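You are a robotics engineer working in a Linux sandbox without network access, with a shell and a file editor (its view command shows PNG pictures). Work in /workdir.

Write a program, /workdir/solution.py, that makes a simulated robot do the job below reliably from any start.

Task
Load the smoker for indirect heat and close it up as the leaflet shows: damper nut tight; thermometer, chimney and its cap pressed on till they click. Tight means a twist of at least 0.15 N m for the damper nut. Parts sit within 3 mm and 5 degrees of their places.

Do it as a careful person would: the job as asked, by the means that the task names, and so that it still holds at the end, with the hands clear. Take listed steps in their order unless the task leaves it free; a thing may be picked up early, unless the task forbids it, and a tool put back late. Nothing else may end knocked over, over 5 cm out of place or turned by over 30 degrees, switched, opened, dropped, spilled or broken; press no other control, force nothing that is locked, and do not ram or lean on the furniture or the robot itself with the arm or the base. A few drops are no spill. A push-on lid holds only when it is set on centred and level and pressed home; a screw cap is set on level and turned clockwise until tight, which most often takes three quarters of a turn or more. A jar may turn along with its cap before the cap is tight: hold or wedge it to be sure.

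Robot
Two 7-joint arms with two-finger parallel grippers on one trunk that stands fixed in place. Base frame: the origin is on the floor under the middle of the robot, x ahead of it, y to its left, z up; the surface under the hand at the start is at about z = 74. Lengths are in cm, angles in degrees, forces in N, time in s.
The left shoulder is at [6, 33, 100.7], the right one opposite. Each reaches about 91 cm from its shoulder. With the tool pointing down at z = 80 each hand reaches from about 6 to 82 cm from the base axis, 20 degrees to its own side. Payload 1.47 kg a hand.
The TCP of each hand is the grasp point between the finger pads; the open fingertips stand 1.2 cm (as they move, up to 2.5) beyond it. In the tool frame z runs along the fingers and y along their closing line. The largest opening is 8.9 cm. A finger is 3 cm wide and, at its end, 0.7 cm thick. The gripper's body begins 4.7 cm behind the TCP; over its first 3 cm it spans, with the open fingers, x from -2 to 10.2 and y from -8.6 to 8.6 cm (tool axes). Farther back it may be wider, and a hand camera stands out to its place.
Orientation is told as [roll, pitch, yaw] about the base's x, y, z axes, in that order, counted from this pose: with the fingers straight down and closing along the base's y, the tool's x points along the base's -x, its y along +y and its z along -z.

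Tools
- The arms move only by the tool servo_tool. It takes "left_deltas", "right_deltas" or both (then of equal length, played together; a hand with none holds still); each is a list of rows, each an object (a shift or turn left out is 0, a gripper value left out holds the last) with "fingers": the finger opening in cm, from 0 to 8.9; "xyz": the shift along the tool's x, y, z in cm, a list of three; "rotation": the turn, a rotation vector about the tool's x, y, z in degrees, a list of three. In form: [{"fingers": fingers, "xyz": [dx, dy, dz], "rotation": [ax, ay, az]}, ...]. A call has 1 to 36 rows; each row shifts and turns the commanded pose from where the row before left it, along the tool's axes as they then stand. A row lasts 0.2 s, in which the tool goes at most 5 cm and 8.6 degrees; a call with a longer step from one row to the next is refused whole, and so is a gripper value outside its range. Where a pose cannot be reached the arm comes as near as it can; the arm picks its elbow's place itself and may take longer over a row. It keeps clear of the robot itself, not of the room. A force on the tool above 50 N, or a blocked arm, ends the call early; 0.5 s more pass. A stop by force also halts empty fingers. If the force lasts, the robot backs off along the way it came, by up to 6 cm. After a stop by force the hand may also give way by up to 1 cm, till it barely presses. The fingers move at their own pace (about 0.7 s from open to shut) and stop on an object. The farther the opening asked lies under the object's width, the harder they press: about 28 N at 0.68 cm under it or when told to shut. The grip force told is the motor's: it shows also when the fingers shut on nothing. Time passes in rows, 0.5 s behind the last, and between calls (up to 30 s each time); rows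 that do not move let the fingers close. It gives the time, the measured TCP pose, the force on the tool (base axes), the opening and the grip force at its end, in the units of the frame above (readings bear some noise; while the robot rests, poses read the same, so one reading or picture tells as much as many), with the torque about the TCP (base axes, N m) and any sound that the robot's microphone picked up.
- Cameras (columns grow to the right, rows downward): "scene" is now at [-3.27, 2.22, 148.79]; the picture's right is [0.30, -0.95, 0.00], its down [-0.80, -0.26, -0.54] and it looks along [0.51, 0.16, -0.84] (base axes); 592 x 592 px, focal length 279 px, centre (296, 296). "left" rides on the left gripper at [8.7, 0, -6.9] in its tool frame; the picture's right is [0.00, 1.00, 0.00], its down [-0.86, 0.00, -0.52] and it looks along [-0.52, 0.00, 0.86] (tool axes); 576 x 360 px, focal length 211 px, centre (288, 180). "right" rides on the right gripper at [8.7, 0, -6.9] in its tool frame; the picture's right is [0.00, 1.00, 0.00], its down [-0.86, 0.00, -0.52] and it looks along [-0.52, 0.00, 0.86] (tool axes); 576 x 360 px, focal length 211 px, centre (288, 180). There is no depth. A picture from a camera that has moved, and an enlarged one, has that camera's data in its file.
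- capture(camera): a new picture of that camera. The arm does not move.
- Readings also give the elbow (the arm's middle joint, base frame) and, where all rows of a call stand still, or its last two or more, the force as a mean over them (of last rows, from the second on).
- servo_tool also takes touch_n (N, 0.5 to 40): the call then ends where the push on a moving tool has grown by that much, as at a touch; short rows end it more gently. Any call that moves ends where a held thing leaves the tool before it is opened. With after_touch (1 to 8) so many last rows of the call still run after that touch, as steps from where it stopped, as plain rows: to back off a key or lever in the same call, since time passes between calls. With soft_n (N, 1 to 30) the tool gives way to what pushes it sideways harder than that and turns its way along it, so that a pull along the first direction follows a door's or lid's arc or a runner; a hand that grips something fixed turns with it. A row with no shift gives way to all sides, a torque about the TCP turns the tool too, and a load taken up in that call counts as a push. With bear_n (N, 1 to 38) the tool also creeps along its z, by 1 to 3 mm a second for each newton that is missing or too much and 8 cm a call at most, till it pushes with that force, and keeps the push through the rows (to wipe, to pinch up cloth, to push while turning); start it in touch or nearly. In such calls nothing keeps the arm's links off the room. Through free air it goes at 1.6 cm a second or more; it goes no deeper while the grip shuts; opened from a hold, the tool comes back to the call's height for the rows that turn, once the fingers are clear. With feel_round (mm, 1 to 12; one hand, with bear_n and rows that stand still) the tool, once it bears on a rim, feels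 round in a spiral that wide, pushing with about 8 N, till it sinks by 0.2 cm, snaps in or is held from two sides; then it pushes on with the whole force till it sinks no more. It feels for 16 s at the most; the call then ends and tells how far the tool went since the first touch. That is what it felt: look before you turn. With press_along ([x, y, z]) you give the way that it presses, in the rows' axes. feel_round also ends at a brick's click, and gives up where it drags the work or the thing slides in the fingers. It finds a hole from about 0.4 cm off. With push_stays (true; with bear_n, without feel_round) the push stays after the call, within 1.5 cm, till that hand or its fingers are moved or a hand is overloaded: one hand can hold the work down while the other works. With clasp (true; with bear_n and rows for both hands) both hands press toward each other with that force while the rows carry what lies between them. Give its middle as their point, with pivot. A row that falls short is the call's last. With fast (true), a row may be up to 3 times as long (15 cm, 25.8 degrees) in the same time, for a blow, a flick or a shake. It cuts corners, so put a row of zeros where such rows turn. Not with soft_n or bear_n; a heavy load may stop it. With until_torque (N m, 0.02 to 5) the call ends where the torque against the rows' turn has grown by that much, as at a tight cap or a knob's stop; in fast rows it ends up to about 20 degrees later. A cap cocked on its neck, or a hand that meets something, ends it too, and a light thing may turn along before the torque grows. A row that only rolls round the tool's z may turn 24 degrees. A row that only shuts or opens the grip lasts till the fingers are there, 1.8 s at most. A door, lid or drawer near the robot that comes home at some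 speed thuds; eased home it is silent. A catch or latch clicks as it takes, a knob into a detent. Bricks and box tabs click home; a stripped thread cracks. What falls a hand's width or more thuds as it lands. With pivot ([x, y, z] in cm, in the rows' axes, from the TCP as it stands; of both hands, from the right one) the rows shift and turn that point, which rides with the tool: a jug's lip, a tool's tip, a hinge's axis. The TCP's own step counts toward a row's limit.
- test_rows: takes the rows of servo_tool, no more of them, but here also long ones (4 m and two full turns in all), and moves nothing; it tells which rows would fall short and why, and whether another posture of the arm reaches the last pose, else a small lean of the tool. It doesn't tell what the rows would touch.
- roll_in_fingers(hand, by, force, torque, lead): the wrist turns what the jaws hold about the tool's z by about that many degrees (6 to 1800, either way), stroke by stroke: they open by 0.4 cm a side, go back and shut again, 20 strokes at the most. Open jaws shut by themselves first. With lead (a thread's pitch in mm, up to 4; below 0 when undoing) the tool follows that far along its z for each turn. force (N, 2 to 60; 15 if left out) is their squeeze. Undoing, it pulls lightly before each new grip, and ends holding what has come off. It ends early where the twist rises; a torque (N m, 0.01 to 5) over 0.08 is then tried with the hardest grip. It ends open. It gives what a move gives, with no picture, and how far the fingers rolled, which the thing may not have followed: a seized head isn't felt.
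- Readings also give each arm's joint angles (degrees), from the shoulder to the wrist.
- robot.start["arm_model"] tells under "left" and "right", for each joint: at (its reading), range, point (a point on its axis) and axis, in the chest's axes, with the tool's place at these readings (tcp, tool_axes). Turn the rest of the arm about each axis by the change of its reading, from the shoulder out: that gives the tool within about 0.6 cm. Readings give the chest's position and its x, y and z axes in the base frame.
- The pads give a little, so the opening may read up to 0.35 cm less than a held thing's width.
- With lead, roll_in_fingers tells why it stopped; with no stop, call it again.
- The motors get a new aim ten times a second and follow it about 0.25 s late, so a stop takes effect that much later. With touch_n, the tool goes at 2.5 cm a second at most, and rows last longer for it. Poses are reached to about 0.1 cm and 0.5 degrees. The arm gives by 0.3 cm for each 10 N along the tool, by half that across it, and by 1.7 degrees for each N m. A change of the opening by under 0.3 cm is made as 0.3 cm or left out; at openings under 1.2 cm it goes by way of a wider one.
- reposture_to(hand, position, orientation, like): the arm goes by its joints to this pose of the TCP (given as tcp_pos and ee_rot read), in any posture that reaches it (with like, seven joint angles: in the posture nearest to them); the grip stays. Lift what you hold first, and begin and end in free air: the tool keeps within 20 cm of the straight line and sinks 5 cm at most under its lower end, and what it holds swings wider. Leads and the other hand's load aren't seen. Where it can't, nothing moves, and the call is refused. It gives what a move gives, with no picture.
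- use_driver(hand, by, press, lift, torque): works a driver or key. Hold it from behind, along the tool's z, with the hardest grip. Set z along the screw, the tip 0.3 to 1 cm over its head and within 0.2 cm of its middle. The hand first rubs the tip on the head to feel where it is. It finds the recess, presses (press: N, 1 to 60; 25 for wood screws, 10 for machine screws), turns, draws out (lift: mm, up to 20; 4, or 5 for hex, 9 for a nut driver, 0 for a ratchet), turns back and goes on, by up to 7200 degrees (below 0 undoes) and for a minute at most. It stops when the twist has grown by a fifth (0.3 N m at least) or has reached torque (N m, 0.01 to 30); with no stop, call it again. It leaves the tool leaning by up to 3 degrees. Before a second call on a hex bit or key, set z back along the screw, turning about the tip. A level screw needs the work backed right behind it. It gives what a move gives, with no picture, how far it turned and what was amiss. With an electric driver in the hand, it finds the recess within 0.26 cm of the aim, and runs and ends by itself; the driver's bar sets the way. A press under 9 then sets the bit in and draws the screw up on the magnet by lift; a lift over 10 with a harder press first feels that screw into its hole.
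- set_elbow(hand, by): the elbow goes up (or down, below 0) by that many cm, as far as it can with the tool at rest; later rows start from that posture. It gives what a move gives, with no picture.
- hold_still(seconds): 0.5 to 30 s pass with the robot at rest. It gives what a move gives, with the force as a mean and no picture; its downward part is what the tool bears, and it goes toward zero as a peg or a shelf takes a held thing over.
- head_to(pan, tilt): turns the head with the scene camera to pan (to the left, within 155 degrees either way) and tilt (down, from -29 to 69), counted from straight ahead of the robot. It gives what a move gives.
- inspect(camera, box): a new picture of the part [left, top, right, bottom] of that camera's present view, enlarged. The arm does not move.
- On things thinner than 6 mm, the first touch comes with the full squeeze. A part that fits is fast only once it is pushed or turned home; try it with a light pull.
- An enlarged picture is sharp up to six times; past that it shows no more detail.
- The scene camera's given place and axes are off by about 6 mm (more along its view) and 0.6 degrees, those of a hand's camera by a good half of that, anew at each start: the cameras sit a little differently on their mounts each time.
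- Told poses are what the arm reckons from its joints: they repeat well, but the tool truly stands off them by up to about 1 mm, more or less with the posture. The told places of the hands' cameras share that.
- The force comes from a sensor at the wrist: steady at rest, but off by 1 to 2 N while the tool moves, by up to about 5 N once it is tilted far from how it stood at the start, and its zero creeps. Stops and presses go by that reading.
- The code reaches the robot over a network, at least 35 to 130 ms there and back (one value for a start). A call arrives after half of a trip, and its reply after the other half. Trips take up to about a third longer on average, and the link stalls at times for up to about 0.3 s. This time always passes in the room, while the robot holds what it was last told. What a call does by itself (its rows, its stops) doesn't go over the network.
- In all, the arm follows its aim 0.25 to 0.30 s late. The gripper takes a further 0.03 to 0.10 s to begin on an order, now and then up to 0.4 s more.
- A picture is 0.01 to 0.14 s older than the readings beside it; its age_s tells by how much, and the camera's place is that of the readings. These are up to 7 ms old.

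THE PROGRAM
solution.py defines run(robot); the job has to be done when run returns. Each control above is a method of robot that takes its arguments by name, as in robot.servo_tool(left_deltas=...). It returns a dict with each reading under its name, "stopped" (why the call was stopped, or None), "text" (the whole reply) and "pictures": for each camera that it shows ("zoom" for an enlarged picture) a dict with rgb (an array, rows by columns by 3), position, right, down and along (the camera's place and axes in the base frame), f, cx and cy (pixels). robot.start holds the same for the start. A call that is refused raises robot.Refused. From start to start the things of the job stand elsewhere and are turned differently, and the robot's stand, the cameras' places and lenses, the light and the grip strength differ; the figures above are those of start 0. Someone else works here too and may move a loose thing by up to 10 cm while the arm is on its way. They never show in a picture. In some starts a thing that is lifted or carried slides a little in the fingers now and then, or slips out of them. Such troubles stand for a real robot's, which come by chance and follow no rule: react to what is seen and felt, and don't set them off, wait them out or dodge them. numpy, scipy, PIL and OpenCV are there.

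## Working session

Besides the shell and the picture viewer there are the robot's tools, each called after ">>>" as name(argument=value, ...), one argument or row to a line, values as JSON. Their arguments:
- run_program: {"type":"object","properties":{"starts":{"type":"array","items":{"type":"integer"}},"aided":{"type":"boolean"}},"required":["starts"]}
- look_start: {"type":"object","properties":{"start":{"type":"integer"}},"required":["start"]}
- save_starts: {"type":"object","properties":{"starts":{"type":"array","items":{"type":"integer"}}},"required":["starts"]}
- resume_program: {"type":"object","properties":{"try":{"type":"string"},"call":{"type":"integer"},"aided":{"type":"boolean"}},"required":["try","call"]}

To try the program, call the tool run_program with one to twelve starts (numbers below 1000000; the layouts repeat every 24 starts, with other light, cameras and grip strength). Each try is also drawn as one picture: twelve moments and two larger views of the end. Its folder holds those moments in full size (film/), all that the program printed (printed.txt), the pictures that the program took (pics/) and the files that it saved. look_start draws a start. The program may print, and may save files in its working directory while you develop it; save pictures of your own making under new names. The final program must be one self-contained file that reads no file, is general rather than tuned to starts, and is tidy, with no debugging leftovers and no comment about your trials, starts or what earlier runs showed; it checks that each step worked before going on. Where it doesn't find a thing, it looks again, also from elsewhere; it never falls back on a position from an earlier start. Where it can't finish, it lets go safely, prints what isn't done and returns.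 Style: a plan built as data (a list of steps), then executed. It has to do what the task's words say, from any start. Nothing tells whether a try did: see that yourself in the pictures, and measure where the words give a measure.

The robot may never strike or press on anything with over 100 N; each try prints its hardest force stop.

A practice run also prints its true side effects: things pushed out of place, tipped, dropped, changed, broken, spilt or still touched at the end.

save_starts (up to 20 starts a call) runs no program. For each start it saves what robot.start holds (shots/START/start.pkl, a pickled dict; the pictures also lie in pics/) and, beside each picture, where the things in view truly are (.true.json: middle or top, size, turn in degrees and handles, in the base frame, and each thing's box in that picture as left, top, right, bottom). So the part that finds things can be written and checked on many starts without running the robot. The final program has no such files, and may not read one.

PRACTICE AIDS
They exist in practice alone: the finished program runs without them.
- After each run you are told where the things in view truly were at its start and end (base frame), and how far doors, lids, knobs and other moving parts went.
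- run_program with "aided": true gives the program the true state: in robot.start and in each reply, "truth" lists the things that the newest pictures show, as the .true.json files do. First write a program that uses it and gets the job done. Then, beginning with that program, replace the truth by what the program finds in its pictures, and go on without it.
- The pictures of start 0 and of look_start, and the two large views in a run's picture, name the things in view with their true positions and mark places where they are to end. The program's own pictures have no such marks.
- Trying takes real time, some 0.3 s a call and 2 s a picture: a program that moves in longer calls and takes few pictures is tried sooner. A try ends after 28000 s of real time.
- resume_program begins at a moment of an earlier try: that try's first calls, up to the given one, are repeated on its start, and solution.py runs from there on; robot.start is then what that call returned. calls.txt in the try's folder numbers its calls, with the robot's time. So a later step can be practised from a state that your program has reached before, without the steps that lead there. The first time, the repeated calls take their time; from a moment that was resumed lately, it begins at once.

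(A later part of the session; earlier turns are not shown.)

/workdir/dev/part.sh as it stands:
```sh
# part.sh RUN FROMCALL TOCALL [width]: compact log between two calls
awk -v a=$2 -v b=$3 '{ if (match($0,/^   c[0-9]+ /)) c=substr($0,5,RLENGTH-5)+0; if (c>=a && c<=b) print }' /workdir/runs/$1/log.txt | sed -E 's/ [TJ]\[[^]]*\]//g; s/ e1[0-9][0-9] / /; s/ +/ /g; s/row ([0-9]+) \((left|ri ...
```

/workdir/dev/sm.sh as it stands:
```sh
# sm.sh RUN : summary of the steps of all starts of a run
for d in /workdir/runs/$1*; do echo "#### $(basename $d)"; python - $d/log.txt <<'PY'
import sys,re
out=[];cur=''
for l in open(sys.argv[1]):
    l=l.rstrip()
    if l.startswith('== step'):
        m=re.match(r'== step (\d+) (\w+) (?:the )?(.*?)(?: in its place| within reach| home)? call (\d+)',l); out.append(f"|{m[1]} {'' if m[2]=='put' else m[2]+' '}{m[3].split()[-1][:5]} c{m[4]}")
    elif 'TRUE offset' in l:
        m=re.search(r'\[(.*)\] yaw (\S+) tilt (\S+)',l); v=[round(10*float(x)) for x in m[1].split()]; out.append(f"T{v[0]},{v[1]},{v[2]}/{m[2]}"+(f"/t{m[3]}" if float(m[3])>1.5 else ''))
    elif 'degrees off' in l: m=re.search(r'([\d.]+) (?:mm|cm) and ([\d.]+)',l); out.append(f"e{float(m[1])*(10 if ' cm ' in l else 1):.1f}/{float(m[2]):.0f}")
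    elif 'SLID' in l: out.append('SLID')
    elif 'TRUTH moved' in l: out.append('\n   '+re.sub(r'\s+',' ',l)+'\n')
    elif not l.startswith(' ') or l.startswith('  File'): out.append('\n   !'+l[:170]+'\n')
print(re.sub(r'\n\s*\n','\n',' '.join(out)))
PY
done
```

```bash
cd /workdir; sh dev/sm.sh 025 | cut -c1-420 | grep -v "TRUTH moved"; for r in 29 53 24 35; do echo "## $r"; grep -E "snap|HEARD|bear_n|choose.*pipe|touch_n': 2.5" runs/025_start$r/log.txt | sed -E 's/ [TJ]\[[^]]*\]//g; s/ e1[0-9][0-9] / /; s/ +/ /g' | cut -c1-170; done
```

```text
#### 025_start24
|19 bring pipe c32 |20 bring cap c32 |21 lid c32 SLID e0.4/0 T-1,1,0/0 |27 pipe c62 e0.5/0 |28 press pipe c100 |29 cap c109 e0.6/0 |30 press cap c151 
   !press the chimney cap home: the chimney cap did not click
   !PULL left 0.07280109889280681
   !END calls 179 t 304.0 real 485

#### 025_start29
|19 bring pipe c32 |20 bring cap c32 |21 lid c32 e1.1/1 T-1,0,0/0 |27 pipe c64 
   !pipe axis [ 0.48 -0.88 -0.  ] [ 0.49 -0.87 -0.  ]
   !pipe axis [ 1. -0. -0.] [ 1.   -0.   -0.01]
 SLID e2.3/0 |28 press pipe c148 |29 cap c157 e0.8/0 |30 press cap c201 
   !press the chimney cap home: the chimney cap did not click
   !PULL left 0.0707106781186633
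   !END calls 226 t 396.1 real 698

#### 025_start35
|19 bring pipe c69 |20 bring cap c69 
   !bring the chimney cap within reach: the chimney cap is nowhere to be seen
 |20 bring cap c141 
   !bring the chimney cap within reach: the chimney cap is nowhere to be seen
 |21 lid c213 e0.8/0 T-2,1,0/0 |27 pipe c245 
   !put the chimney pipe in its place: the chimney pipe is not where it was
 |27 pipe c273 e0.3/0 |28 press pipe c345 |29 cap c357 e0.8/0 |30 press cap c509 
   !press the chimney cap home: the chimney cap did not click
   !PULL left 0.07141428428542262
   !END calls 538 t 899.2 real 1416

#### 025_start53
|19 bring pipe c32 |20 bring cap c32 |21 lid c32 e0.7/0 T-2,1,0/0 |27 pipe c64 
   !pipe axis [ 0.48 -0.88 -0.  ] [ 0.48 -0.88 -0.03]
   !pipe axis [ 1.  0. -0.] [ 1.  0. -0.]
 e0.7/0 |28 press pipe c131 |29 cap c140 e0.5/0 |30 press cap c184 
   !press the chimney cap home: the chimney cap did not click
   !PULL left 0.12806248474866105
   !END calls 209 t 344.2 real 574

## 29
 choose 0.1s chimney pipe [65.03 20.74 75.95] yaw 119 tilt 90 sup 0.67 None
 choose 0.2s chimney pipe [65.03 20.74 75.95] yaw 119 tilt 90 sup 0.67 left cost 7.36 open 5.7 drop 0.00 tilts 17/8/90 tip[-0.34 0.09 3.55] to [43.98 38.07 75.95]
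 choose 0.2s chimney pipe [46.57 38.18 75.84] yaw 180 tilt 91 sup 0.67 left cost 5.36 open 5.7 drop 0.00 tilts 46/45/0 tip[-0.25 0. 3.35] to [54.67 4.4 91.7 ]
 c128 228s l 5 {'bear_n': 6,'feel_round': 4} p[53.46,4.07,97.06] r[-0.2,45.3,-166.6] F[-1.9,0.7,6.5] w3.77 g22.8 ['the left tool went since the first touch: [0.27,0.11,-0
 c135 239s l 5 {'bear_n': 6,'feel_round': 4} p[53.33,3.94,97.13] r[0.0,44.3,-164.1] F[0.0,0.2,1.9] w3.77 g22.6 row 5 (left hand): it sank and bears again,or is held from 
 c152 261s l 15 {'touch_n': 2.5} p[54.37,4.21,99.46] r[-0.2,0.3,-93.1] F[0.0,-0.2,0.9] w2.49 g0.4 row 11 (left hand): TOUCH 
 c153 262s l 5 {'bear_n': 16} p[54.44,4.18,99.42] r[0.1,0.1,-93.1] F[-3.2,1.7,15.5] w2.52 g1.2 
 c154 264s l 5 {'bear_n': 26} p[54.48,4.22,99.31] r[0.2,0.1,-93.1] F[-6.0,5.7,25.7] w2.61 g3.8 ['heard: snap']
 c196 338s r 5 {'bear_n': 6,'feel_round': 4} p[54.1,4.19,99.67] r[-0.4,15.0,-165.1] F[0.8,0.8,0.3] w4.81 g26.7 row 5 (right hand): it sank and bears again,or is held from
 c208 366s l 14 {'touch_n': 2.5} p[54.4,4.32,101.95] r[0.1,0.0,105.1] F[0.0,-0.1,0.7] w0.0 g22.7 row 12 (left hand): TOUCH 
 c209 368s l 5 {'bear_n': 16} p[54.43,4.3,101.94] r[-0.3,0.4,105.1] F[-5.8,3.4,16.8] w0.0 g22.1 
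 c210 370s l 5 {'bear_n': 26} p[54.43,4.29,101.94] r[-0.6,0.8,105.1] F[-5.4,3.2,25.4] w0.0 g21.6 
 c211 371s l 5 {'bear_n': 36} p[54.44,4.28,101.93] r[-0.9,1.0,105.2] F[-9.3,6.2,35.7] w0.0 g21.5 
## 53
 choose 0.1s chimney pipe [65.04 20.69 75.87] yaw 118 tilt 92 sup 0.67 None
 choose 0.2s chimney pipe [65.04 20.69 75.87] yaw 118 tilt 92 sup 0.67 left cost 6.57 open 5.7 drop 0.00 tilts 18/8/90 tip[-0.67 0.18 3.51] to [43.8 38.15 75.95]
 choose 0.2s chimney pipe [46.43 38.12 75.8 ] yaw -180 tilt 90 sup 0.66 left cost 4.11 open 5.7 drop 0.00 tilts 45/45/0 tip[-0.49 0. 3.11] to [54.6 4.31 91.7 ]
 c135 214s l 14 {'touch_n': 2.5} p[54.61,4.36,99.55] r[0.3,-0.3,-165.0] F[0.5,0.0,0.8] w2.52 g0.0 row 11 (left hand): TOUCH 
 c136 216s l 5 {'bear_n': 16} p[54.7,4.29,99.49] r[0.5,0.1,-165.0] F[-2.3,2.1,16.5] w2.55 g1.1 
 c137 217s l 5 {'bear_n': 26} p[54.66,4.22,99.4] r[0.2,0.3,-164.9] F[-6.0,4.0,26.2] w2.64 g3.7 ['heard: snap']
 c191 315s l 14 {'touch_n': 2.5} p[54.66,4.36,102.05] r[-0.1,-0.1,105.1] F[0.2,0.2,0.8] w0.0 g22.8 row 12 (left hand): TOUCH 
 c192 317s l 5 {'bear_n': 16} p[54.67,4.36,102.04] r[-0.4,0.3,105.1] F[-5.4,3.3,16.1] w0.0 g21.7 
 c193 319s l 5 {'bear_n': 26} p[54.7,4.35,102.04] r[-0.6,0.6,105.1] F[-8.9,5.6,25.4] w0.0 g22.1 
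 c194 320s l 5 {'bear_n': 36} p[54.69,4.35,102.03] r[-0.9,0.9,105.1] F[-10.6,7.5,36.1] w0.0 g22.0 
## 24
 choose 0.3s chimney pipe [75.82 44.05 75.95] yaw 144 tilt 90 sup 0.64 left cost 4.42 open 5.7 drop 0.00 tilts 45/45/180 tip[-0.49 0. 2.19] to [54.56 4.19 97. ]
 c105 180s l 15 {'touch_n': 2.5} p[54.58,4.17,99.54] r[0.1,0.0,60.1] F[-0.1,0.3,1.0] w2.52 g0.1 row 12 (left hand): TOUCH 
 c106 182s l 5 {'bear_n': 16} p[54.64,4.15,99.5] r[-0.4,0.0,60.1] F[-3.1,2.2,16.3] w2.6 g3.0 
 c107 183s l 5 {'bear_n': 26} p[54.66,4.18,99.43] r[-0.2,0.0,60.1] F[-0.3,0.5,0.8] w2.52 g1.1 row 3 (left hand): the held thing left the tool; the commanded pose is now t
 c158 272s l 15 {'touch_n': 2.5} p[54.69,4.14,102.04] r[0.1,0.0,105.4] F[-0.1,0.7,0.8] w0.0 g23.0 row 12 (left hand): TOUCH 
 c159 273s l 5 {'bear_n': 16} p[54.72,4.13,102.03] r[-0.2,0.4,105.4] F[-4.8,3.5,16.5] w0.0 g22.0 
 c160 275s l 5 {'bear_n': 26} p[54.73,4.12,102.03] r[-0.4,0.7,105.4] F[-8.5,5.4,25.9] w0.0 g21.9 
 c161 277s l 5 {'bear_n': 36} p[54.74,4.13,102.02] r[-0.6,1.0,105.3] F[-11.3,6.4,35.8] w0.0 g21.4 
## 35
 choose 0.1s chimney pipe [84.98 31.84 75.95] yaw -86 tilt 90 sup 0.66 None
 choose 0.4s chimney pipe [84.98 31.84 75.95] yaw -86 tilt 90 sup 0.66 left cost 3.59 open 7.1 drop 0.00 tilts 45/0/90 tip[-0.57 0.57 2.65] to [46.48 23.6 75.95]
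 choose 0.1s chimney pipe [82.53 38.05 75.95] yaw 94 tilt 90 sup 0.63 None
 choose 0.6s chimney pipe [82.53 38.05 75.95] yaw 94 tilt 90 sup 0.63 left cost 0.65 open 7.1 drop 0.00 tilts 30/0/90 tip[-0.69 -0.4 2.65] to [46.48 28.9 75.96]
 choose 0.4s chimney pipe [46.55 26.29 75.95] yaw -89 tilt 90 sup 0.63 left cost 4.14 open 5.7 drop 0.00 tilts 53/38/0 tip[-0.43 0. 3.04] to [54.57 -5.67 91.7 ]
 c351 597s r 15 {'touch_n': 2.5} p[54.65,-5.71,99.52] r[0.0,0.0,-104.9] F[0.1,-0.2,0.5] w2.48 g0.6 row 13 (right hand): TOUCH 
 c352 598s r 5 {'bear_n': 16} p[54.66,-5.68,99.47] r[0.3,0.3,-104.9] F[-3.0,-2.6,15.8] w2.52 g1.4 
 c353 600s r 5 {'bear_n': 26} p[54.67,-5.71,99.36] r[0.2,0.4,-104.9] F[-6.0,-4.9,25.7] w2.59 g2.8 ['heard: snap']
 c518 869s r 14 {'touch_n': 2.5} p[54.53,-5.61,102.0] r[0.1,-0.3,-105.0] F[0.0,-0.2,0.3] w0.0 g21.6 row 12 (right hand): TOUCH 
 c519 871s r 5 {'bear_n': 16} p[54.54,-5.61,101.99] r[0.5,0.1,-105.0] F[-5.8,-3.9,16.0] w0.0 g22.1 
 c520 872s r 5 {'bear_n': 26} p[54.61,-5.61,101.97] r[0.8,0.3,-105.0] F[-9.2,-5.9,26.4] w0.0 g21.9 
 c521 874s r 5 {'bear_n': 36} p[54.61,-5.62,101.96] r[1.2,0.6,-105.0] F[-11.2,-7.8,36.7] w0.0 g21.5 
```

```bash
cd /workdir; wc -l src/*; ls runs | tail -30; ls dev; cat src/00_head.py
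```

```text
    28 src/00_head.py
   206 src/10_geometry.py
   253 src/20_models.py
   485 src/30_vision.py
   194 src/40_arm.py
   251 src/50_planning.py
   216 src/60_scene.py
   342 src/70_handling.py
   271 src/80_job.py
  2246 total
017_start26
017_start29
017_start33
018_start24
018_start26
018_start29
018_start33
019_start33
020_start25
020_start27
020_start28
020_start32
021_start25
021_start27
021_start28
021_start32
022_start31
022_start34
023_start0
023_start29
023_start31
023_start35
024_start0
024_start29
024_start35
024_start53
025_start24
025_start29
025_start35
025_start53
b1.py
b2.py
base0.py
benches.pkl
best.py
build.py
drops.py
dry.py
dry.sh
e1.py
e2.py
e3.py
e4.py
e_.py
ed.py
ev1.py
ev2.py
fake.py
fit.py
fk.py
geo.py
hook.py
j7.py
known
leaf.py
leaf2.py
leaf3.py
leaf4.py
leaf5.py
lg.sh
m_box.py
m_lid.py
m_rest.py
mont.py
off.py
p1.py
p2.py
p2.sh
p3.py
p4.py
p5.py
p6.py
par_box.pkl
part.sh
slides.py
sm.sh
smalltruth.py
snap
sol.py
t1.py
t2.py
t3.py
t4.py
t5.py
t6.py
t7.py
t8.py
tune.py
vv.py
x0.py
x1.py
x2.py
"""Load the smoker for indirect heat and close it up as its leaflet shows.

The hand cameras survey the bench, and models of the parts are fitted to the edges in their
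pictures. PLAN, at the end of this file, lists the steps. Each step looks at its part again, picks
a grip that suits both ends of the way, sets the part in under force control and checks the result.
Lengths are in cm, angles in degrees and forces in N; a pose is a 4 x 4 matrix.
"""
from collections import Counter
from contextlib import contextmanager, suppress
from dataclasses import dataclass
from functools import cached_property, lru_cache
from itertools import cycle, product
from typing import NamedTuple

import cv2
import numpy as np
from scipy.linalg import block_diag
from scipy.ndimage import gaussian_filter1d, maximum_filter1d
from scipy.spatial import ConvexHull
from scipy.spatial.transform import Rotation

TABLE = 74.0
HANDS = {"left": 1, "right": -1}
BOTH = (1, -1)


class Setback(Exception):
    """An attempt went wrong in a way that a fresh look and another attempt may mend."""
```

```bash
cd /workdir; cat src/20_models.py
```

```text
# ------------------------------------------------------------------------------------------ models

DOWN = np.diag([-1.0, 1, -1, 1])     # the tool with its fingers down, closing along y


class Hold(NamedTuple):
    """A family of grips on a part: the pads close on one of the points, along its y unless spun."""
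    points: tuple                 # best first
    width: float
    squeeze: float                # the opening asked lies this far under the width
    depths: tuple                 # how far the fingertips pass the point, best first
    pitches: tuple = (0,)         # turns of the tool about the closing line
    rolls: tuple = (0,)           # turns of the tool about its x
    spins: tuple = (0,)           # turns of the grip about the part's z
    slant: float = 0.0            # how the faces that are gripped lean about the tool's x
    sides: tuple = (0,)           # how far beside the middle of the pads the point lies
    squares: bool = True          # whether the pads undo a roll by turning the part to face them
    price: float = 0.0            # how much worse it is than the part's best hold


@dataclass(eq=False)
class Kind:
    name: str
    shape: Shape
    tone: tuple = (0, 0, 0)       # log brightness, log red/green and log blue/green against the bench
    fold: int = 1                 # how often it looks the same in one turn about z; 0 if it is round
    flips: tuple = (np.eye(4),)   # other turns that leave it the same
    rests: tuple = (np.eye(4),)   # how it may lie on a level surface, upright first
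    mistakes: tuple = (np.eye(4),)    # poses that a first search may take for its own
    details: Shape = None         # the features that tell those apart
    hollow: Shape = None          # what stands in the gripper's way, where that is less than the shape
    holds: tuple = ()
    may_drop: float = 0.0         # how far over its place it may be let go if the fingers find no room
    may_tip: float = 0.0          # and by what angle off level

    @cached_property
    def symmetries(self):
        turns = self.fold or 24
        return np.array([flip @ frame(yaw=360 * k / turns) for flip in self.flips for k in range(turns)])

    @property
    def small(self):
        return self.shape.radius < 4


def lying(shape, tilt):
    """The pose of a shape that is tilted and rests on z = 0, with its middle over the origin."""
    pose = turn(y=tilt) @ frame(*-shape.middle)
    return raised(pose, -apply(pose, shape.corners)[:, 2].min())


def upside_down(height, about="y"):
    return frame(z=height) @ turn(**{about: 180})


def vent_holes(x, z):
    return [circle(0.52, z, x + dx, dy, 16) for dx, dy in ((1.6, 0), (-1.6, 0), (0, 1.6), (0, -1.6))]


def firebox_shape():
    lip = walls([(13.5 + out, 9 + out, z)
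                 for out, z in ((0.55, 11.3), (0.55, 12.28), (0.35, 12.28), (0.13, 11.75), (0.13, 11.3))])
    body = walls([(13.5 - t, 9 - t, z) for t in (0, 0.3) for z in (2.6, 11.47)])
    rails = [block(-11, 11, 8.1 * s, 8.7 * s, 9.4, 9.77) for s in BOTH]
    guide = (0.2, 2.9), (0.62, 2.9), (0.62, 9.3), (0.42, 9.3), (0.2, 8.6)
    guides = [np.array([[x * t, y * s, z] for y in (7.4, 8.7) for x, z in guide]) for s in BOTH for t in BOTH]
    floor, ring = block(-13.2, 13.2, -8.7, 8.7, 2.6, 2.9), cylinder(2.4, 6, 6.6, 16.33)
    return Shape(lip + body + rails + guides + [floor, ring], [circle(2.1, 6.6, 16.33)], spacing=0.4)


def lid_shape():
    body = np.vstack([oblong(13.5, 9, 0), oblong(13.5, 9, 1.2), oblong(12.37, 7.85, 6.17)])
    stud, socket = cylinder(0.25, 6.17, 8.3, -7.5, 0, 16), cylinder(0.86, 6.17, 8.17, 6.6, -4.2)
    collar, handle = cylinder(1.55, 6.17, 7.55, 8.8, 4), block(-0.87, 0.87, -4.92, 4.92, 8.8, 10.3)
    marks = vent_holes(-7.5, 6.17) + [circle(0.25, 8.17, 6.6, -4.2, 12), circle(1.3, 7.55, 8.8, 4)]
    return Shape([body, stud, socket, collar, handle], marks)


def basket_shape():
    rim = walls([(5.4 - t, 7.75 - t, z) for t in (0, 0.3) for z in (0, 2.12)])
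    dividers = [block(-5.1, 5.1, y - 0.12, y + 0.12, 0, 1.5) for y in (2.48, -2.48)]
    floor, tab = block(-5.3, 5.3, -7.6, 7.6, 0, 0.4), block(-0.12, 0.12, -1.6, 1.6, 1, 5.92)
    return Shape(rim + dividers + [block(-0.12, 0.12, -7.45, 7.45, 0, 1.5), floor, tab])


def grate_shape():
    bars = [rod((1.42 * k, -8.3, 0.29), (1.42 * k, 8.3, 0.29), 0.12) for k in range(-9, 10)]
    sides = [rod((-13, 8.36 * s, 0.28), (13, 8.36 * s, 0.28), 0.16) for s in BOTH]
    posts = [rod((0, 3.03 * s, 0.3), (0, 3.03 * s, 3), 0.2) for s in BOTH]
    return Shape(bars + sides + posts + [rod((0, -2.4, 3.52), (0, 2.4, 3.52), 0.2)], spacing=0.8)


def cap_shape():
    hat = np.vstack([cylinder(2.4, 1.95, 2.76), circle(0.48, 3.6)])
    return Shape([cylinder(1.55, 0, 0.96), cylinder(1.96, 0.96, 1.17), cylinder(1.24, 1.17, 1.95), hat])


def steps(first, last, step):
    return tuple(sorted(np.arange(first, last + step / 2, step), key=abs))


PIPE_LENGTH = 5.3
SHAPES = {
    "board": Shape([block(-12.2, 12.2, -2.75, 2.75, 0, 0.8), cylinder(0.9, 0.8, 3, 3),
                    *(cylinder(0.24, 0.8, 1.8, x, sides=12) for x in (-2.9, -9.25))]),
    "briquette": Shape([lump(2.12, 2.12, 1.4, 0.69, 0.47)]),
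    "meat": Shape([lump(2.85, 6, 2, 0.58, 0.63)]),
    "baffle": Shape([block(-0.14, 0.14, -8, 8, 0, 6.34), block(-1.3, 1.3, -5, 5, 0, 0.3)]),
    "pan": Shape([np.vstack([oblong(5.36, 7.68, 4.17, 1.25), oblong(4.87, 7.25, 0, 1)])]),
    "grate": grate_shape(),
    "cup": Shape([cylinder(1.96, 0, 4.5), cylinder(2.35, 2.24, 2.66)], [circle(1.8, 4.5)]),
    "damper": Shape([cylinder(2.64, 0, 0.8, sides=12)], vent_holes(0, 0.8) + [circle(0.37, 0.8, sides=12)]),
    "nut": Shape([cylinder(0.75, 0, 0.55), cylinder(1.3, 0.55, 1.6)], [circle(0.3, 1.6, sides=12)]),
    "thermometer": Shape([cylinder(0.22, 0, 2.05, sides=12), cylinder(1.95, 2.05, 2.9), cylinder(2.15, 2.9, 3.1)],
                         [circle(1.89, 3.1)]),
    "pipe": Shape([cylinder(1.95, 0, PIPE_LENGTH)], [circle(1.65, 0), circle(1.65, PIPE_LENGTH)]),
    "cap": cap_shape(),
}
HALF_TURN = (frame(), frame(yaw=180))
LEANS, ANY_PITCH, ANY_SIDE = steps(-30, 30, 10), steps(-165, 180, 15), (0, 0.9, -0.9)

# The bench, with its origin in the middle of its top: the shelf and leaflet over it, and what stands round it.
OVERHANG = [block(21.9, 32.8, -22.4, 22.4, 15.5, 16.9),
            np.vstack([block(22.7, 32.8, -21, 21, 17, 17), block(32, 32.8, -21, 21, 47, 47)])]
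BENCH_EDGES = walls([(32.8 + t, 49 + t, 0) for t in (-0.3, 0.6)])
SURROUNDINGS = Kind("surroundings", Shape([
    block(32.8, 60, -120, 120, 0, 90), block(-18, 12, 55.5, 80, 0, 6.5), block(13, 33, 66, 120, 0, 32),
    block(-33, 13, 77, 120, 0, 16), block(10, 24, -120, -55, 0, 20)], spacing=50))
PILLARS = Kind("pillars of the arms", Shape([cylinder(8, 0, 110, 6, 33 * s, 12) for s in BOTH], spacing=50))

BENCH = Kind("bench", Shape([block(-32.8, 32.8, -49, 49, -3, 0), *OVERHANG], spacing=1.0))
BOARD = Kind("fittings board", SHAPES["board"], (0, 0.25, -0.3), mistakes=HALF_TURN,
             details=Shape([cylinder(0.9, 0.8, 3, 3)]))
FIREBOX = Kind("firebox", firebox_shape(), (-1.2, 0, 0.05), mistakes=HALF_TURN,
               details=Shape([cylinder(2.4, 6, 6.6, 16.33)], [circle(2.1, 6.6, 16.33)]))
BASKET = Kind("charcoal basket", basket_shape(), (0.2, 0, 0.06), fold=2,
              holds=[Hold(((0, 0, 5),), 0.27, 1, (1.5, 1, 0.6), LEANS, spins=(90,))])
BRIQUETTE = Kind("briquette", SHAPES["briquette"], (-1.0, 0, 0.06), fold=4, flips=(frame(), upside_down(2.8)),
                 may_drop=3.4, may_tip=14,
                 holds=[Hold(((0, 0, 1.4),), 4.28, 0.55, (0.9, 0.8, 0.5), LEANS, rolls, squares=False, price=price)
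                        for rolls, price in (((0,), 0), (steps(-24, 24, 6), 4))])
STICK = Kind("hickory stick", Shape([block(-1.18, 1.18, -4.48, 4.48, 0, 2.36)]), (-0.05, 0.21, -0.29), fold=2, may_drop=1.6,
             flips=[frame(z=1.18) @ turn(y=90 * k) @ frame(z=-1.18) for k in range(4)],
             holds=[Hold(tuple((0, y, 1.2) for y in (0, 1.8, -1.8, 3.6, -3.6)), 2.4, 1, (0.7, 0.1, -0.5), LEANS,
                         steps(-40, 40, 10), (90,))])
PAN = Kind("drip pan", SHAPES["pan"], (0.4, 0, 0.08), fold=2,
           hollow=Shape(walls([(5.3 - t, 7.65 - t, z) for t in (0, 0.2) for z in (0, 4.2)])),
           holds=[Hold(((5.22 * s, 0, 3.2),), 0.27, 1, (1.3, 0.8, 0.4), LEANS, spins=(90,), slant=-5 * s) for s in BOTH])
BAFFLE = Kind("heat baffle", SHAPES["baffle"], (-0.1, 0, 0.04), fold=2,
              holds=[Hold(tuple((0, y, 5.4) for y in steps(-4, 4, 2)), 0.27, 1, (1.5, 1, 0.5), LEANS, steps(-12, 12, 6), (90,))])
GRATE = Kind("cooking grate", SHAPES["grate"], (-0.1, 0, 0.02), fold=2,
             mistakes=[frame(1.42 * k) for k in range(-2, 3)], details=Shape(SHAPES["grate"].solids[-3:]),
             holds=[Hold(((0, 0, 3.57),), 0.5, 1, (1.4, 1), LEANS, spins=(90,))])
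MEAT = Kind("brisket", SHAPES["meat"], (-0.63, 0.55, -0.03), fold=2, may_drop=0.3,
            holds=[Hold(tuple((0, y, 2) for y in steps(-1, 1, 1)), 5.72, 0.3, (1.4, 1, 0.6), LEANS, steps(-18, 18, 6), (90,),
                        squares=False)])
LID = Kind("lid", lid_shape(), (-0.75, 0.62, 0.03), mistakes=HALF_TURN,
           holds=[Hold(((0, 0, 9.6),), 1.8, 2, (1.5, 1), LEANS, spins=(90, 270))])
CUP = Kind("grease cup", SHAPES["cup"], (-0.6, 0, 0.03), fold=0, may_drop=1.7,
           holds=[Hold(((0, 0, 3.9),), 3.92, 0.55, (1, 0.7, 0.4, 0), steps(-172.5, 180, 7.5), sides=ANY_SIDE)])
DAMPER = Kind("vent damper", SHAPES["damper"], (-0.2, 0, 0.04), fold=4,
              holds=[Hold(((0, 0, 0.4),), 5.1, 0.6, (0.25, 0.05, -0.15), steps(-40, 40, 10), spins=(15, 45, 75), sides=ANY_SIDE)])
NUT = Kind("damper nut", SHAPES["nut"], (-0.45, 0.2, -0.75), fold=0, rests=(frame(), lying(SHAPES["nut"], 50)),
           holds=[Hold(((0, 0, 1.1),), 2.58, 0.6, (0.65, 0.3, 0), ANY_PITCH, sides=ANY_SIDE)])
THERMOMETER = Kind("thermometer", SHAPES["thermometer"], (0.15, 0, 0.03), fold=0,
                   rests=(frame(), lying(SHAPES["thermometer"], 49)),
                   holds=[Hold(((0, 0, 2.7),), 4.3, 1, (0.9, 0.6, 0.3), ANY_PITCH)])
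PIPE = Kind("chimney pipe", SHAPES["pipe"], (-0.25, 0, 0.05), fold=0, flips=(frame(), upside_down(PIPE_LENGTH)),
            rests=(frame(), lying(SHAPES["pipe"], 90)),
            holds=[Hold(((0, 0, 3.6), (0, 0, 2.7)), 3.9, 1, (1.2, 0.7, 0.35), steps(-172.5, 180, 7.5)),
                   Hold(((0, 0, PIPE_LENGTH / 2),), PIPE_LENGTH, 1, (0.8, 0.2, -0.6), slant=90)])
CAP = Kind("chimney cap", SHAPES["cap"], (-0.86, 0, 0.03), fold=0, rests=(frame(), lying(SHAPES["cap"], 66)),
           holds=[Hold(((0, 0, 2.35),), 4.75, 1, (1, 0.7, 0.4), ANY_PITCH)])


@dataclass(eq=False)
class Thing:
    kind: Kind
    pose: np.ndarray
    support: float = 0.0          # how well its edges showed when it was last fitted
    base: "Thing" = None          # what it has been put in or on
    found: bool = True
    views: tuple = ()             # the best views of it since it last moved
    trace: tuple = None           # its edges as the camera of the hand that holds it has seen them

    @property
    def middle(self):
        return apply(self.pose, self.kind.shape.middle)

    @property
    def stack(self):
        """What it rests on, from the bottom up, and itself."""
        return [*(self.base.stack if self.base else []), self]


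def nearest_turn(kind, pose, like):
    """Of the poses in which a part looks the same as in the given one, the nearest to another."""
    if kind.fold:
        turns = pose @ kind.symmetries
    else:
        turns = np.array([pose @ flip @ frame(yaw=yaw_of(inverse(pose @ flip) @ like)) for flip in kind.flips])
    return turns[np.argmax(np.einsum("nij,ij->n", turns[:, :3, :3], like[:3, :3]))]


# The gripper, in the tool frame.

def fingertip(opening):
    """How far the fingertips stand beyond the TCP."""
    return np.sqrt(5.5 ** 2 - (opening / 2 - 0.86) ** 2) - 2.96


def finger_solids(opening):
    tip, half = fingertip(opening), opening / 2
    swing = np.arcsin((half - 0.9) / 5.5) + np.radians(23)
    knuckle = np.array([3.5 + 5.1 * np.sin(swing), -9.1 + 5.1 * np.cos(swing)])
    disc = circle(0.62, 0, sides=8)[:, :2]
    pad = [(half + y, tip - z) for y, z in ((0, 0), (0.7, 0), (1.4, 1.2), (1.4, 3.9), (0, 4.3))]
    links = [*pad[3:], (half + 2.5, tip - 5), *(disc + (half + 2.6, tip - 6.1)), *(disc + knuckle), (3.5, -9.1)]
    return [np.array([[x * width, y * side, z] for y, z in section for x in BOTH])
            for section, width in ((pad, 1.5), (links, 1.3)) for side in BOTH]


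def finger_edges(opening):
    """Points on the outline of the fingers as the hand camera sees it, and the directions there."""
    tip, half = fingertip(opening), opening / 2
    lines = np.array([((-1, half, tip - 0.2), (1, half, tip - 0.2)), ((-1.37, half, tip - 0.4), (-1.37, half, tip - 3.6)),
                      ((1.36, half + 0.25, tip), (1.36, half + 0.5, tip)),
                      ((1.5, half + 0.78, tip - 0.3), (1.5, half + 0.78, tip - 1.1))])
    start, end = np.concatenate([lines, lines * (1, -1, 1)]).transpose(1, 0, 2)
    return np.linspace(start, end, 8).reshape(-1, 3), np.tile(unit(end - start), (8, 1))


@lru_cache
def finger_points(opening):
    """Points on the fingers, and coarser ones on the rest of the hand."""
    solids = finger_solids(opening)
    return (np.vstack([skin(solid, 0.3) for solid in solids[:2]]),
            np.vstack([skin(solid, 1.0) for solid in solids[2:]] + [HAND_POINTS]))


def hand_points(opening):
    """Coarse points all over the hand."""
    fingers, rest = finger_points(round(opening, 1))
    return np.vstack([fingers[::8], rest])


PALM = np.vstack([block(-2.4, 2.4, -4.2, 4.2, -4.4, -4.4), block(-3.7, 3.7, -5.2, 5.2, -7, -7)])
HAND_SOLIDS = [PALM, block(-3.7, 3.7, -5.2, 5.2, -15.4, -7), block(-5.7, -3.3, -1.8, 1.8, -11.7, -8),
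               np.vstack([block(7.4, 10.9, -1.5, 1.5, -9.8, -7.4), block(8.8, 9.9, -1.5, 1.5, -6.4, -6.4),
                          block(3, 3, -1.5, 1.5, -14, -9)]),
               cylinder(4.7, -30, -15.4, sides=16)]
HAND_POINTS = np.vstack([skin(solid, spacing) for solid, spacing in zip(HAND_SOLIDS, (1, 2, 1.2, 1, 3.5))])
CAMERA_MOUNT = np.array([[0, -0.8557, -0.5174, 8.67], [1, 0, 0, 0], [0, -0.5174, 0.8557, -6.9], [0, 0, 0, 1]])
```

```bash
cd /workdir; cat src/80_job.py
```

```text
# --------------------------------------------------------------------------------------------- job

ATTEMPTS = 8
TOLERANCE = np.array([0.3, 5])    # how far and by what angle a part may be off its place


class Job:
    """Works through a plan. A step that suffers a setback is taken again."""

    def __init__(self, robot, plan):
        self.plan, self.setbacks = plan, (Setback, robot.Refused)
        self.scene = Scene(robot, [FIREBOX, BOARD] + [step.part for step in plan if isinstance(step, Put)])
        self.handler = Handler(self.scene)
        self.done = {}            # the thing that each finished step has dealt with
        self.tries = Counter()
        self.home = set()         # the parts that have clicked into place
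        self.leeway = 4.3         # how far the firebox may yet be drawn from where it stood

    @property
    def left(self):
        return [step for step in self.plan if step not in self.done]

    def work(self):
        while self.left and self.tries[self.left[0]] < ATTEMPTS:
            self.attempt(self.left[0])

    def attempt(self, step):
        self.tries[step] += 1
        try:
            if self.tries[step] % 3 == 0:
                self.scene.survey()
            self.done[step] = step.perform(self)
        except self.setbacks as setback:
            print(f"{step}: {setback}")

    def retire(self):
        """Lets go of whatever is held and takes the hands clear."""
        for arm in self.scene.arms:
            with suppress(*self.setbacks):
                if arm.load:
                    self.handler.lay_down(arm)
                self.scene.park(arm)

    def the(self, kind):
        return self.scene.find([thing for thing in self.scene.inventory if thing.kind is kind])[0]

    def loose(self, kind):
        """The parts of a kind that are still to be placed; only the strays if some have fallen into the firebox."""
        placed = [thing for step, thing in self.done.items() if isinstance(step, Put)]
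        parts = self.scene.find([thing for thing in self.scene.inventory if thing.kind is kind and thing not in placed])
        return [part for part in parts if part.middle[2] > TABLE + 3 and lies_over(part.middle, self.the(FIREBOX))] or parts

    def make_room(self):
        """Draws the open firebox a little toward the robot, once. Tells whether it did."""
        leeway, self.leeway = self.leeway, 0
        return leeway > 0 and not self.the(LID).base and self.handler.draw_firebox(self.the(FIREBOX), leeway)


class Survey:
    def __str__(self):
        return "find the parts"

    def perform(self, job):
        job.scene.survey()
        job.scene.survey_until(lambda: job.scene.things == job.scene.inventory)


@dataclass(frozen=True, eq=False)
class Put:
    part: Kind
    onto: Kind
    place: tuple                  # of the part's origin, in the frame of what it goes onto
    fit: Fit = Fit()

    def __str__(self):
        return f"put the {self.part.name} in its place"

    def goal(self, job):
        return job.the(self.onto).pose @ frame(*self.place)

    def perform(self, job):
        scene, base = job.scene, job.the(self.onto)
        if job.tries[self] > 1 or not base.views:
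            scene.examine(base)
        transfer = self.prepare(job)
        arm, part, clicks = transfer.arm, transfer.part, scene.clicks
        with job.handler.holding(transfer):
            landing = Landing(job.handler, transfer, base, self.fit)
            landing.land()
            job.handler.let_go(arm)
        part.base = base
        self.verify(job, part, arm, clicks)
        return part

    def prepare(self, job):
        """A transfer of a part to the place. If there is none, the part or the firebox is shifted till there is."""
        scene, handler, max_tilt = job.scene, job.handler, self.fit.max_tilt
        for _ in range(4):
            parts = job.loose(self.part)
            if self.part not in (BRIQUETTE, STICK):
                scene.examine(parts[0])
            goals, others = tipped(self.part, self.goal(job)), scene.besides(parts[0])
            transfer = handler.choose(parts, goals, max_tilt)
            if transfer:
                return transfer
            if not (handler.stage(parts[0], lambda trial: transfers(scene.arms, trial, goals, [*others, trial], max_tilt))
                    or job.make_room()):
                break
        raise Setback(f"there is no way to grip the {self.part.name}")

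    def seat(self, job, part):
        return nearest_turn(part.kind, self.goal(job), part.pose)

    def offset(self, job, part):
        """How far and by what angle a part is off its place."""
        seat = self.seat(job, part)
        return np.array([length(apply(seat, part.kind.shape.middle) - part.middle), gap(seat, part.pose)[1]])

    def sits_well(self, job, part, share=1.0):
        """Whether a part lies within a share of the tolerance of its place."""
        return np.all(self.offset(job, part) <= share * TOLERANCE)

    def measure(self, job, part, arm):
        """Finds out how a part lies that the arm has just left in its place, from more sides if there is a doubt."""
        scene, seat = job.scene, self.seat(job, part)
        level = slide(seat, part.pose, part.kind.shape.middle) @ seat
        scene.relocate(part, nearest_turn(part.kind, level, self.goal(job)))
        views, part.views = [arm.look_at(part)], ()
        scene.refit(part, views, IN_PLACE, 0.5, gain=0 if part.kind.may_drop else 0.1)
        if part.kind is BRIQUETTE or part.support < SURE or not self.sits_well(job, part, 0.6):
            loose = part.stack[1:]
            views += scene.look_round(part.middle, part.kind.shape.radius + 2, 2, [11] * (len(loose) > 1))
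            for thing in loose:
                thing.views = ()
                scene.refit(thing, views, IN_PLACE, 0.6)
            if not scene.refit(part, views, ANY_WAY, gain=0.1):
                scene.look_for(part)
                raise Setback(f"the {part.kind.name} is not in its place")
        print(f"{part.kind.name}: {{:.2f}} cm and {{:.1f}} degrees off its place".format(*self.offset(job, part)))

    def verify(self, job, part, arm, clicks):
        """Makes sure that a part sits in its place. A briquette is slid there; another part has to be set in again."""
        self.measure(job, part, arm)
        if job.scene.clicks > clicks and self.fit.pin:
            job.home.add(part)
        for share in (0.7, 0.8, 0.85, 0.9, 1, 1):
            if part.kind is BRIQUETTE and not self.sits_well(job, part, share):
                with suppress(OutOfReach):
                    self.measure(job, part, job.handler.drag(part, self.seat(job, part)))
        lenient = part.kind is BRIQUETTE or job.tries[self] >= 3
        if part not in job.home and not self.sits_well(job, part, 2.5 if lenient else 1):
            part.base = None
            raise Setback(f"the {part.kind.name} is off its place")


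@dataclass(frozen=True, eq=False)
class Centre:
    """Slides a part back to its place if loading it has shifted it."""
    put: Put

    def __str__(self):
        return f"centre the {self.put.part.name}"

    def perform(self, job):
        part = job.the(self.put.part)
        for share in (0.6, 0.7, 0.8):
            if not self.put.sits_well(job, part, share):
                job.handler.shove(part, part.kind.holds[0], slide(part.pose, self.put.seat(job, part), part.kind.shape.middle))


@dataclass(frozen=True, eq=False)
class Fetch:
    """Moves a part out from behind the smoker while that is open, if the lid would bar the way to it."""
    part: Kind
    lid: Put

    def __str__(self):
        return f"bring the {self.part.name} within reach"

    def perform(self, job):
        scene, part = job.scene, job.the(self.part)
        closed = [Thing(LID, self.lid.goal(job)) if thing.kind is LID else thing for thing in scene.things]
        if ease_of_picking(scene.arms, part, closed) > 7:
            scene.examine(part)
            job.handler.stage(part) or job.make_room() and job.handler.stage(part)


@dataclass(frozen=True, eq=False)
class Tighten:
    part: Kind
    torque: float                 # N m
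    lead: float                   # mm

    def __str__(self):
        return f"tighten the {self.part.name}"

    def perform(self, job):
        nut = job.the(self.part)
        upright = self.part.holds[0]._replace(depths=(0.3,), pitches=(0,))
        arm = job.handler.grip_in_place(nut, upright, lambda arm, poses: np.abs(arm.heading(poses)[1] - 130) / 40)
        try:
            arm.servo([{"rotation": [0, 0, 10]}] * 9 + [{}], bear_n=4)
            for _ in range(4):
                reply = arm.call("roll_in_fingers", hand=arm.name, by=1080, force=15, torque=self.torque, lead=self.lead)
                if "torque asked for" in str(reply["stopped"]):
                    return nut
        finally:
            nut.base.views = ()
            job.handler.let_go(arm)
        raise Setback(f"the {self.part.name} does not get tight")


@dataclass(frozen=True, eq=False)
class Press:
    part: Kind
    opening: float                # of the fingertips that press on it

    def __str__(self):
        return f"press the {self.part.name} home"

    def perform(self, job):
        part = job.the(self.part)
        if part not in job.home:
            clicks, part.base.views = job.scene.clicks, ()
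            with job.handler.touching(part, self.opening) as arm:
                for force in (16, 26, 36):
                    if job.scene.clicks == clicks:
                        arm.bear_down(force)
            if job.scene.clicks == clicks:
                raise Setback(f"the {self.part.name} did not click")
            job.home.add(part)
        return part


CELLS = ((-2.62, 5.03), (-2.62, -5.03), (-2.62, 0), (2.62, 0), (2.62, 5.03), (2.62, -5.03))
DEEP = Fit(6.9, slack=1.5)
SET_BASKET = Put(BASKET, FIREBOX, (-7.2, 0, 2.9), DEEP)
CLOSE_UP = Put(LID, FIREBOX, (0, 0, 11.5), Fit(0.8))
PLAN = [
    Survey(),
    SET_BASKET,
    *(Put(BRIQUETTE, BASKET, (x, y, 0.4), Fit(1.7)) for x, y in CELLS),
    Centre(SET_BASKET),
    *(Put(STICK, BASKET, (x, 0, 3.2)) for x in (-2.62, 2.62)),
    Put(PAN, FIREBOX, (7.2, 0, 2.9), DEEP),
    Put(BAFFLE, FIREBOX, (0, 0, 2.9), DEEP),
    Put(CUP, FIREBOX, (16.33, 0, 4.25), Fit(2.35, detour=(0.5, 0))),
    Put(GRATE, FIREBOX, (0, 0, 9.8), Fit(2.5)),
    Put(MEAT, FIREBOX, (7.2, 0, 10.27)),
    *(Fetch(part, CLOSE_UP) for part in (DAMPER, NUT, THERMOMETER, PIPE, CAP)),
    CLOSE_UP,
    Put(DAMPER, LID, (-7.5, 0, 6.2), Fit(2.1, pin=True)),
    Put(NUT, LID, (-7.5, 0, 7.45), Fit(0.85, pin=True)),
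    Tighten(NUT, torque=0.22, lead=1),
    Put(THERMOMETER, LID, (6.6, -4.2, 7), Fit(1.2, pin=True)),
    Press(THERMOMETER, opening=0),
    Put(PIPE, LID, (8.8, 4, 6.2), Fit(1.3, pin=True, max_tilt=50)),
    Press(PIPE, opening=2.5),
    Put(CAP, LID, (8.8, 4, 6.2 + PIPE_LENGTH - 0.96), Fit(1.0, pin=True)),
    Press(CAP, opening=0),
]


def run(robot):
    job = Job(robot, PLAN)
    try:
        job.work()
    finally:
        job.retire()
        for step in job.left:
            print(f"Not done: {step}.")
```

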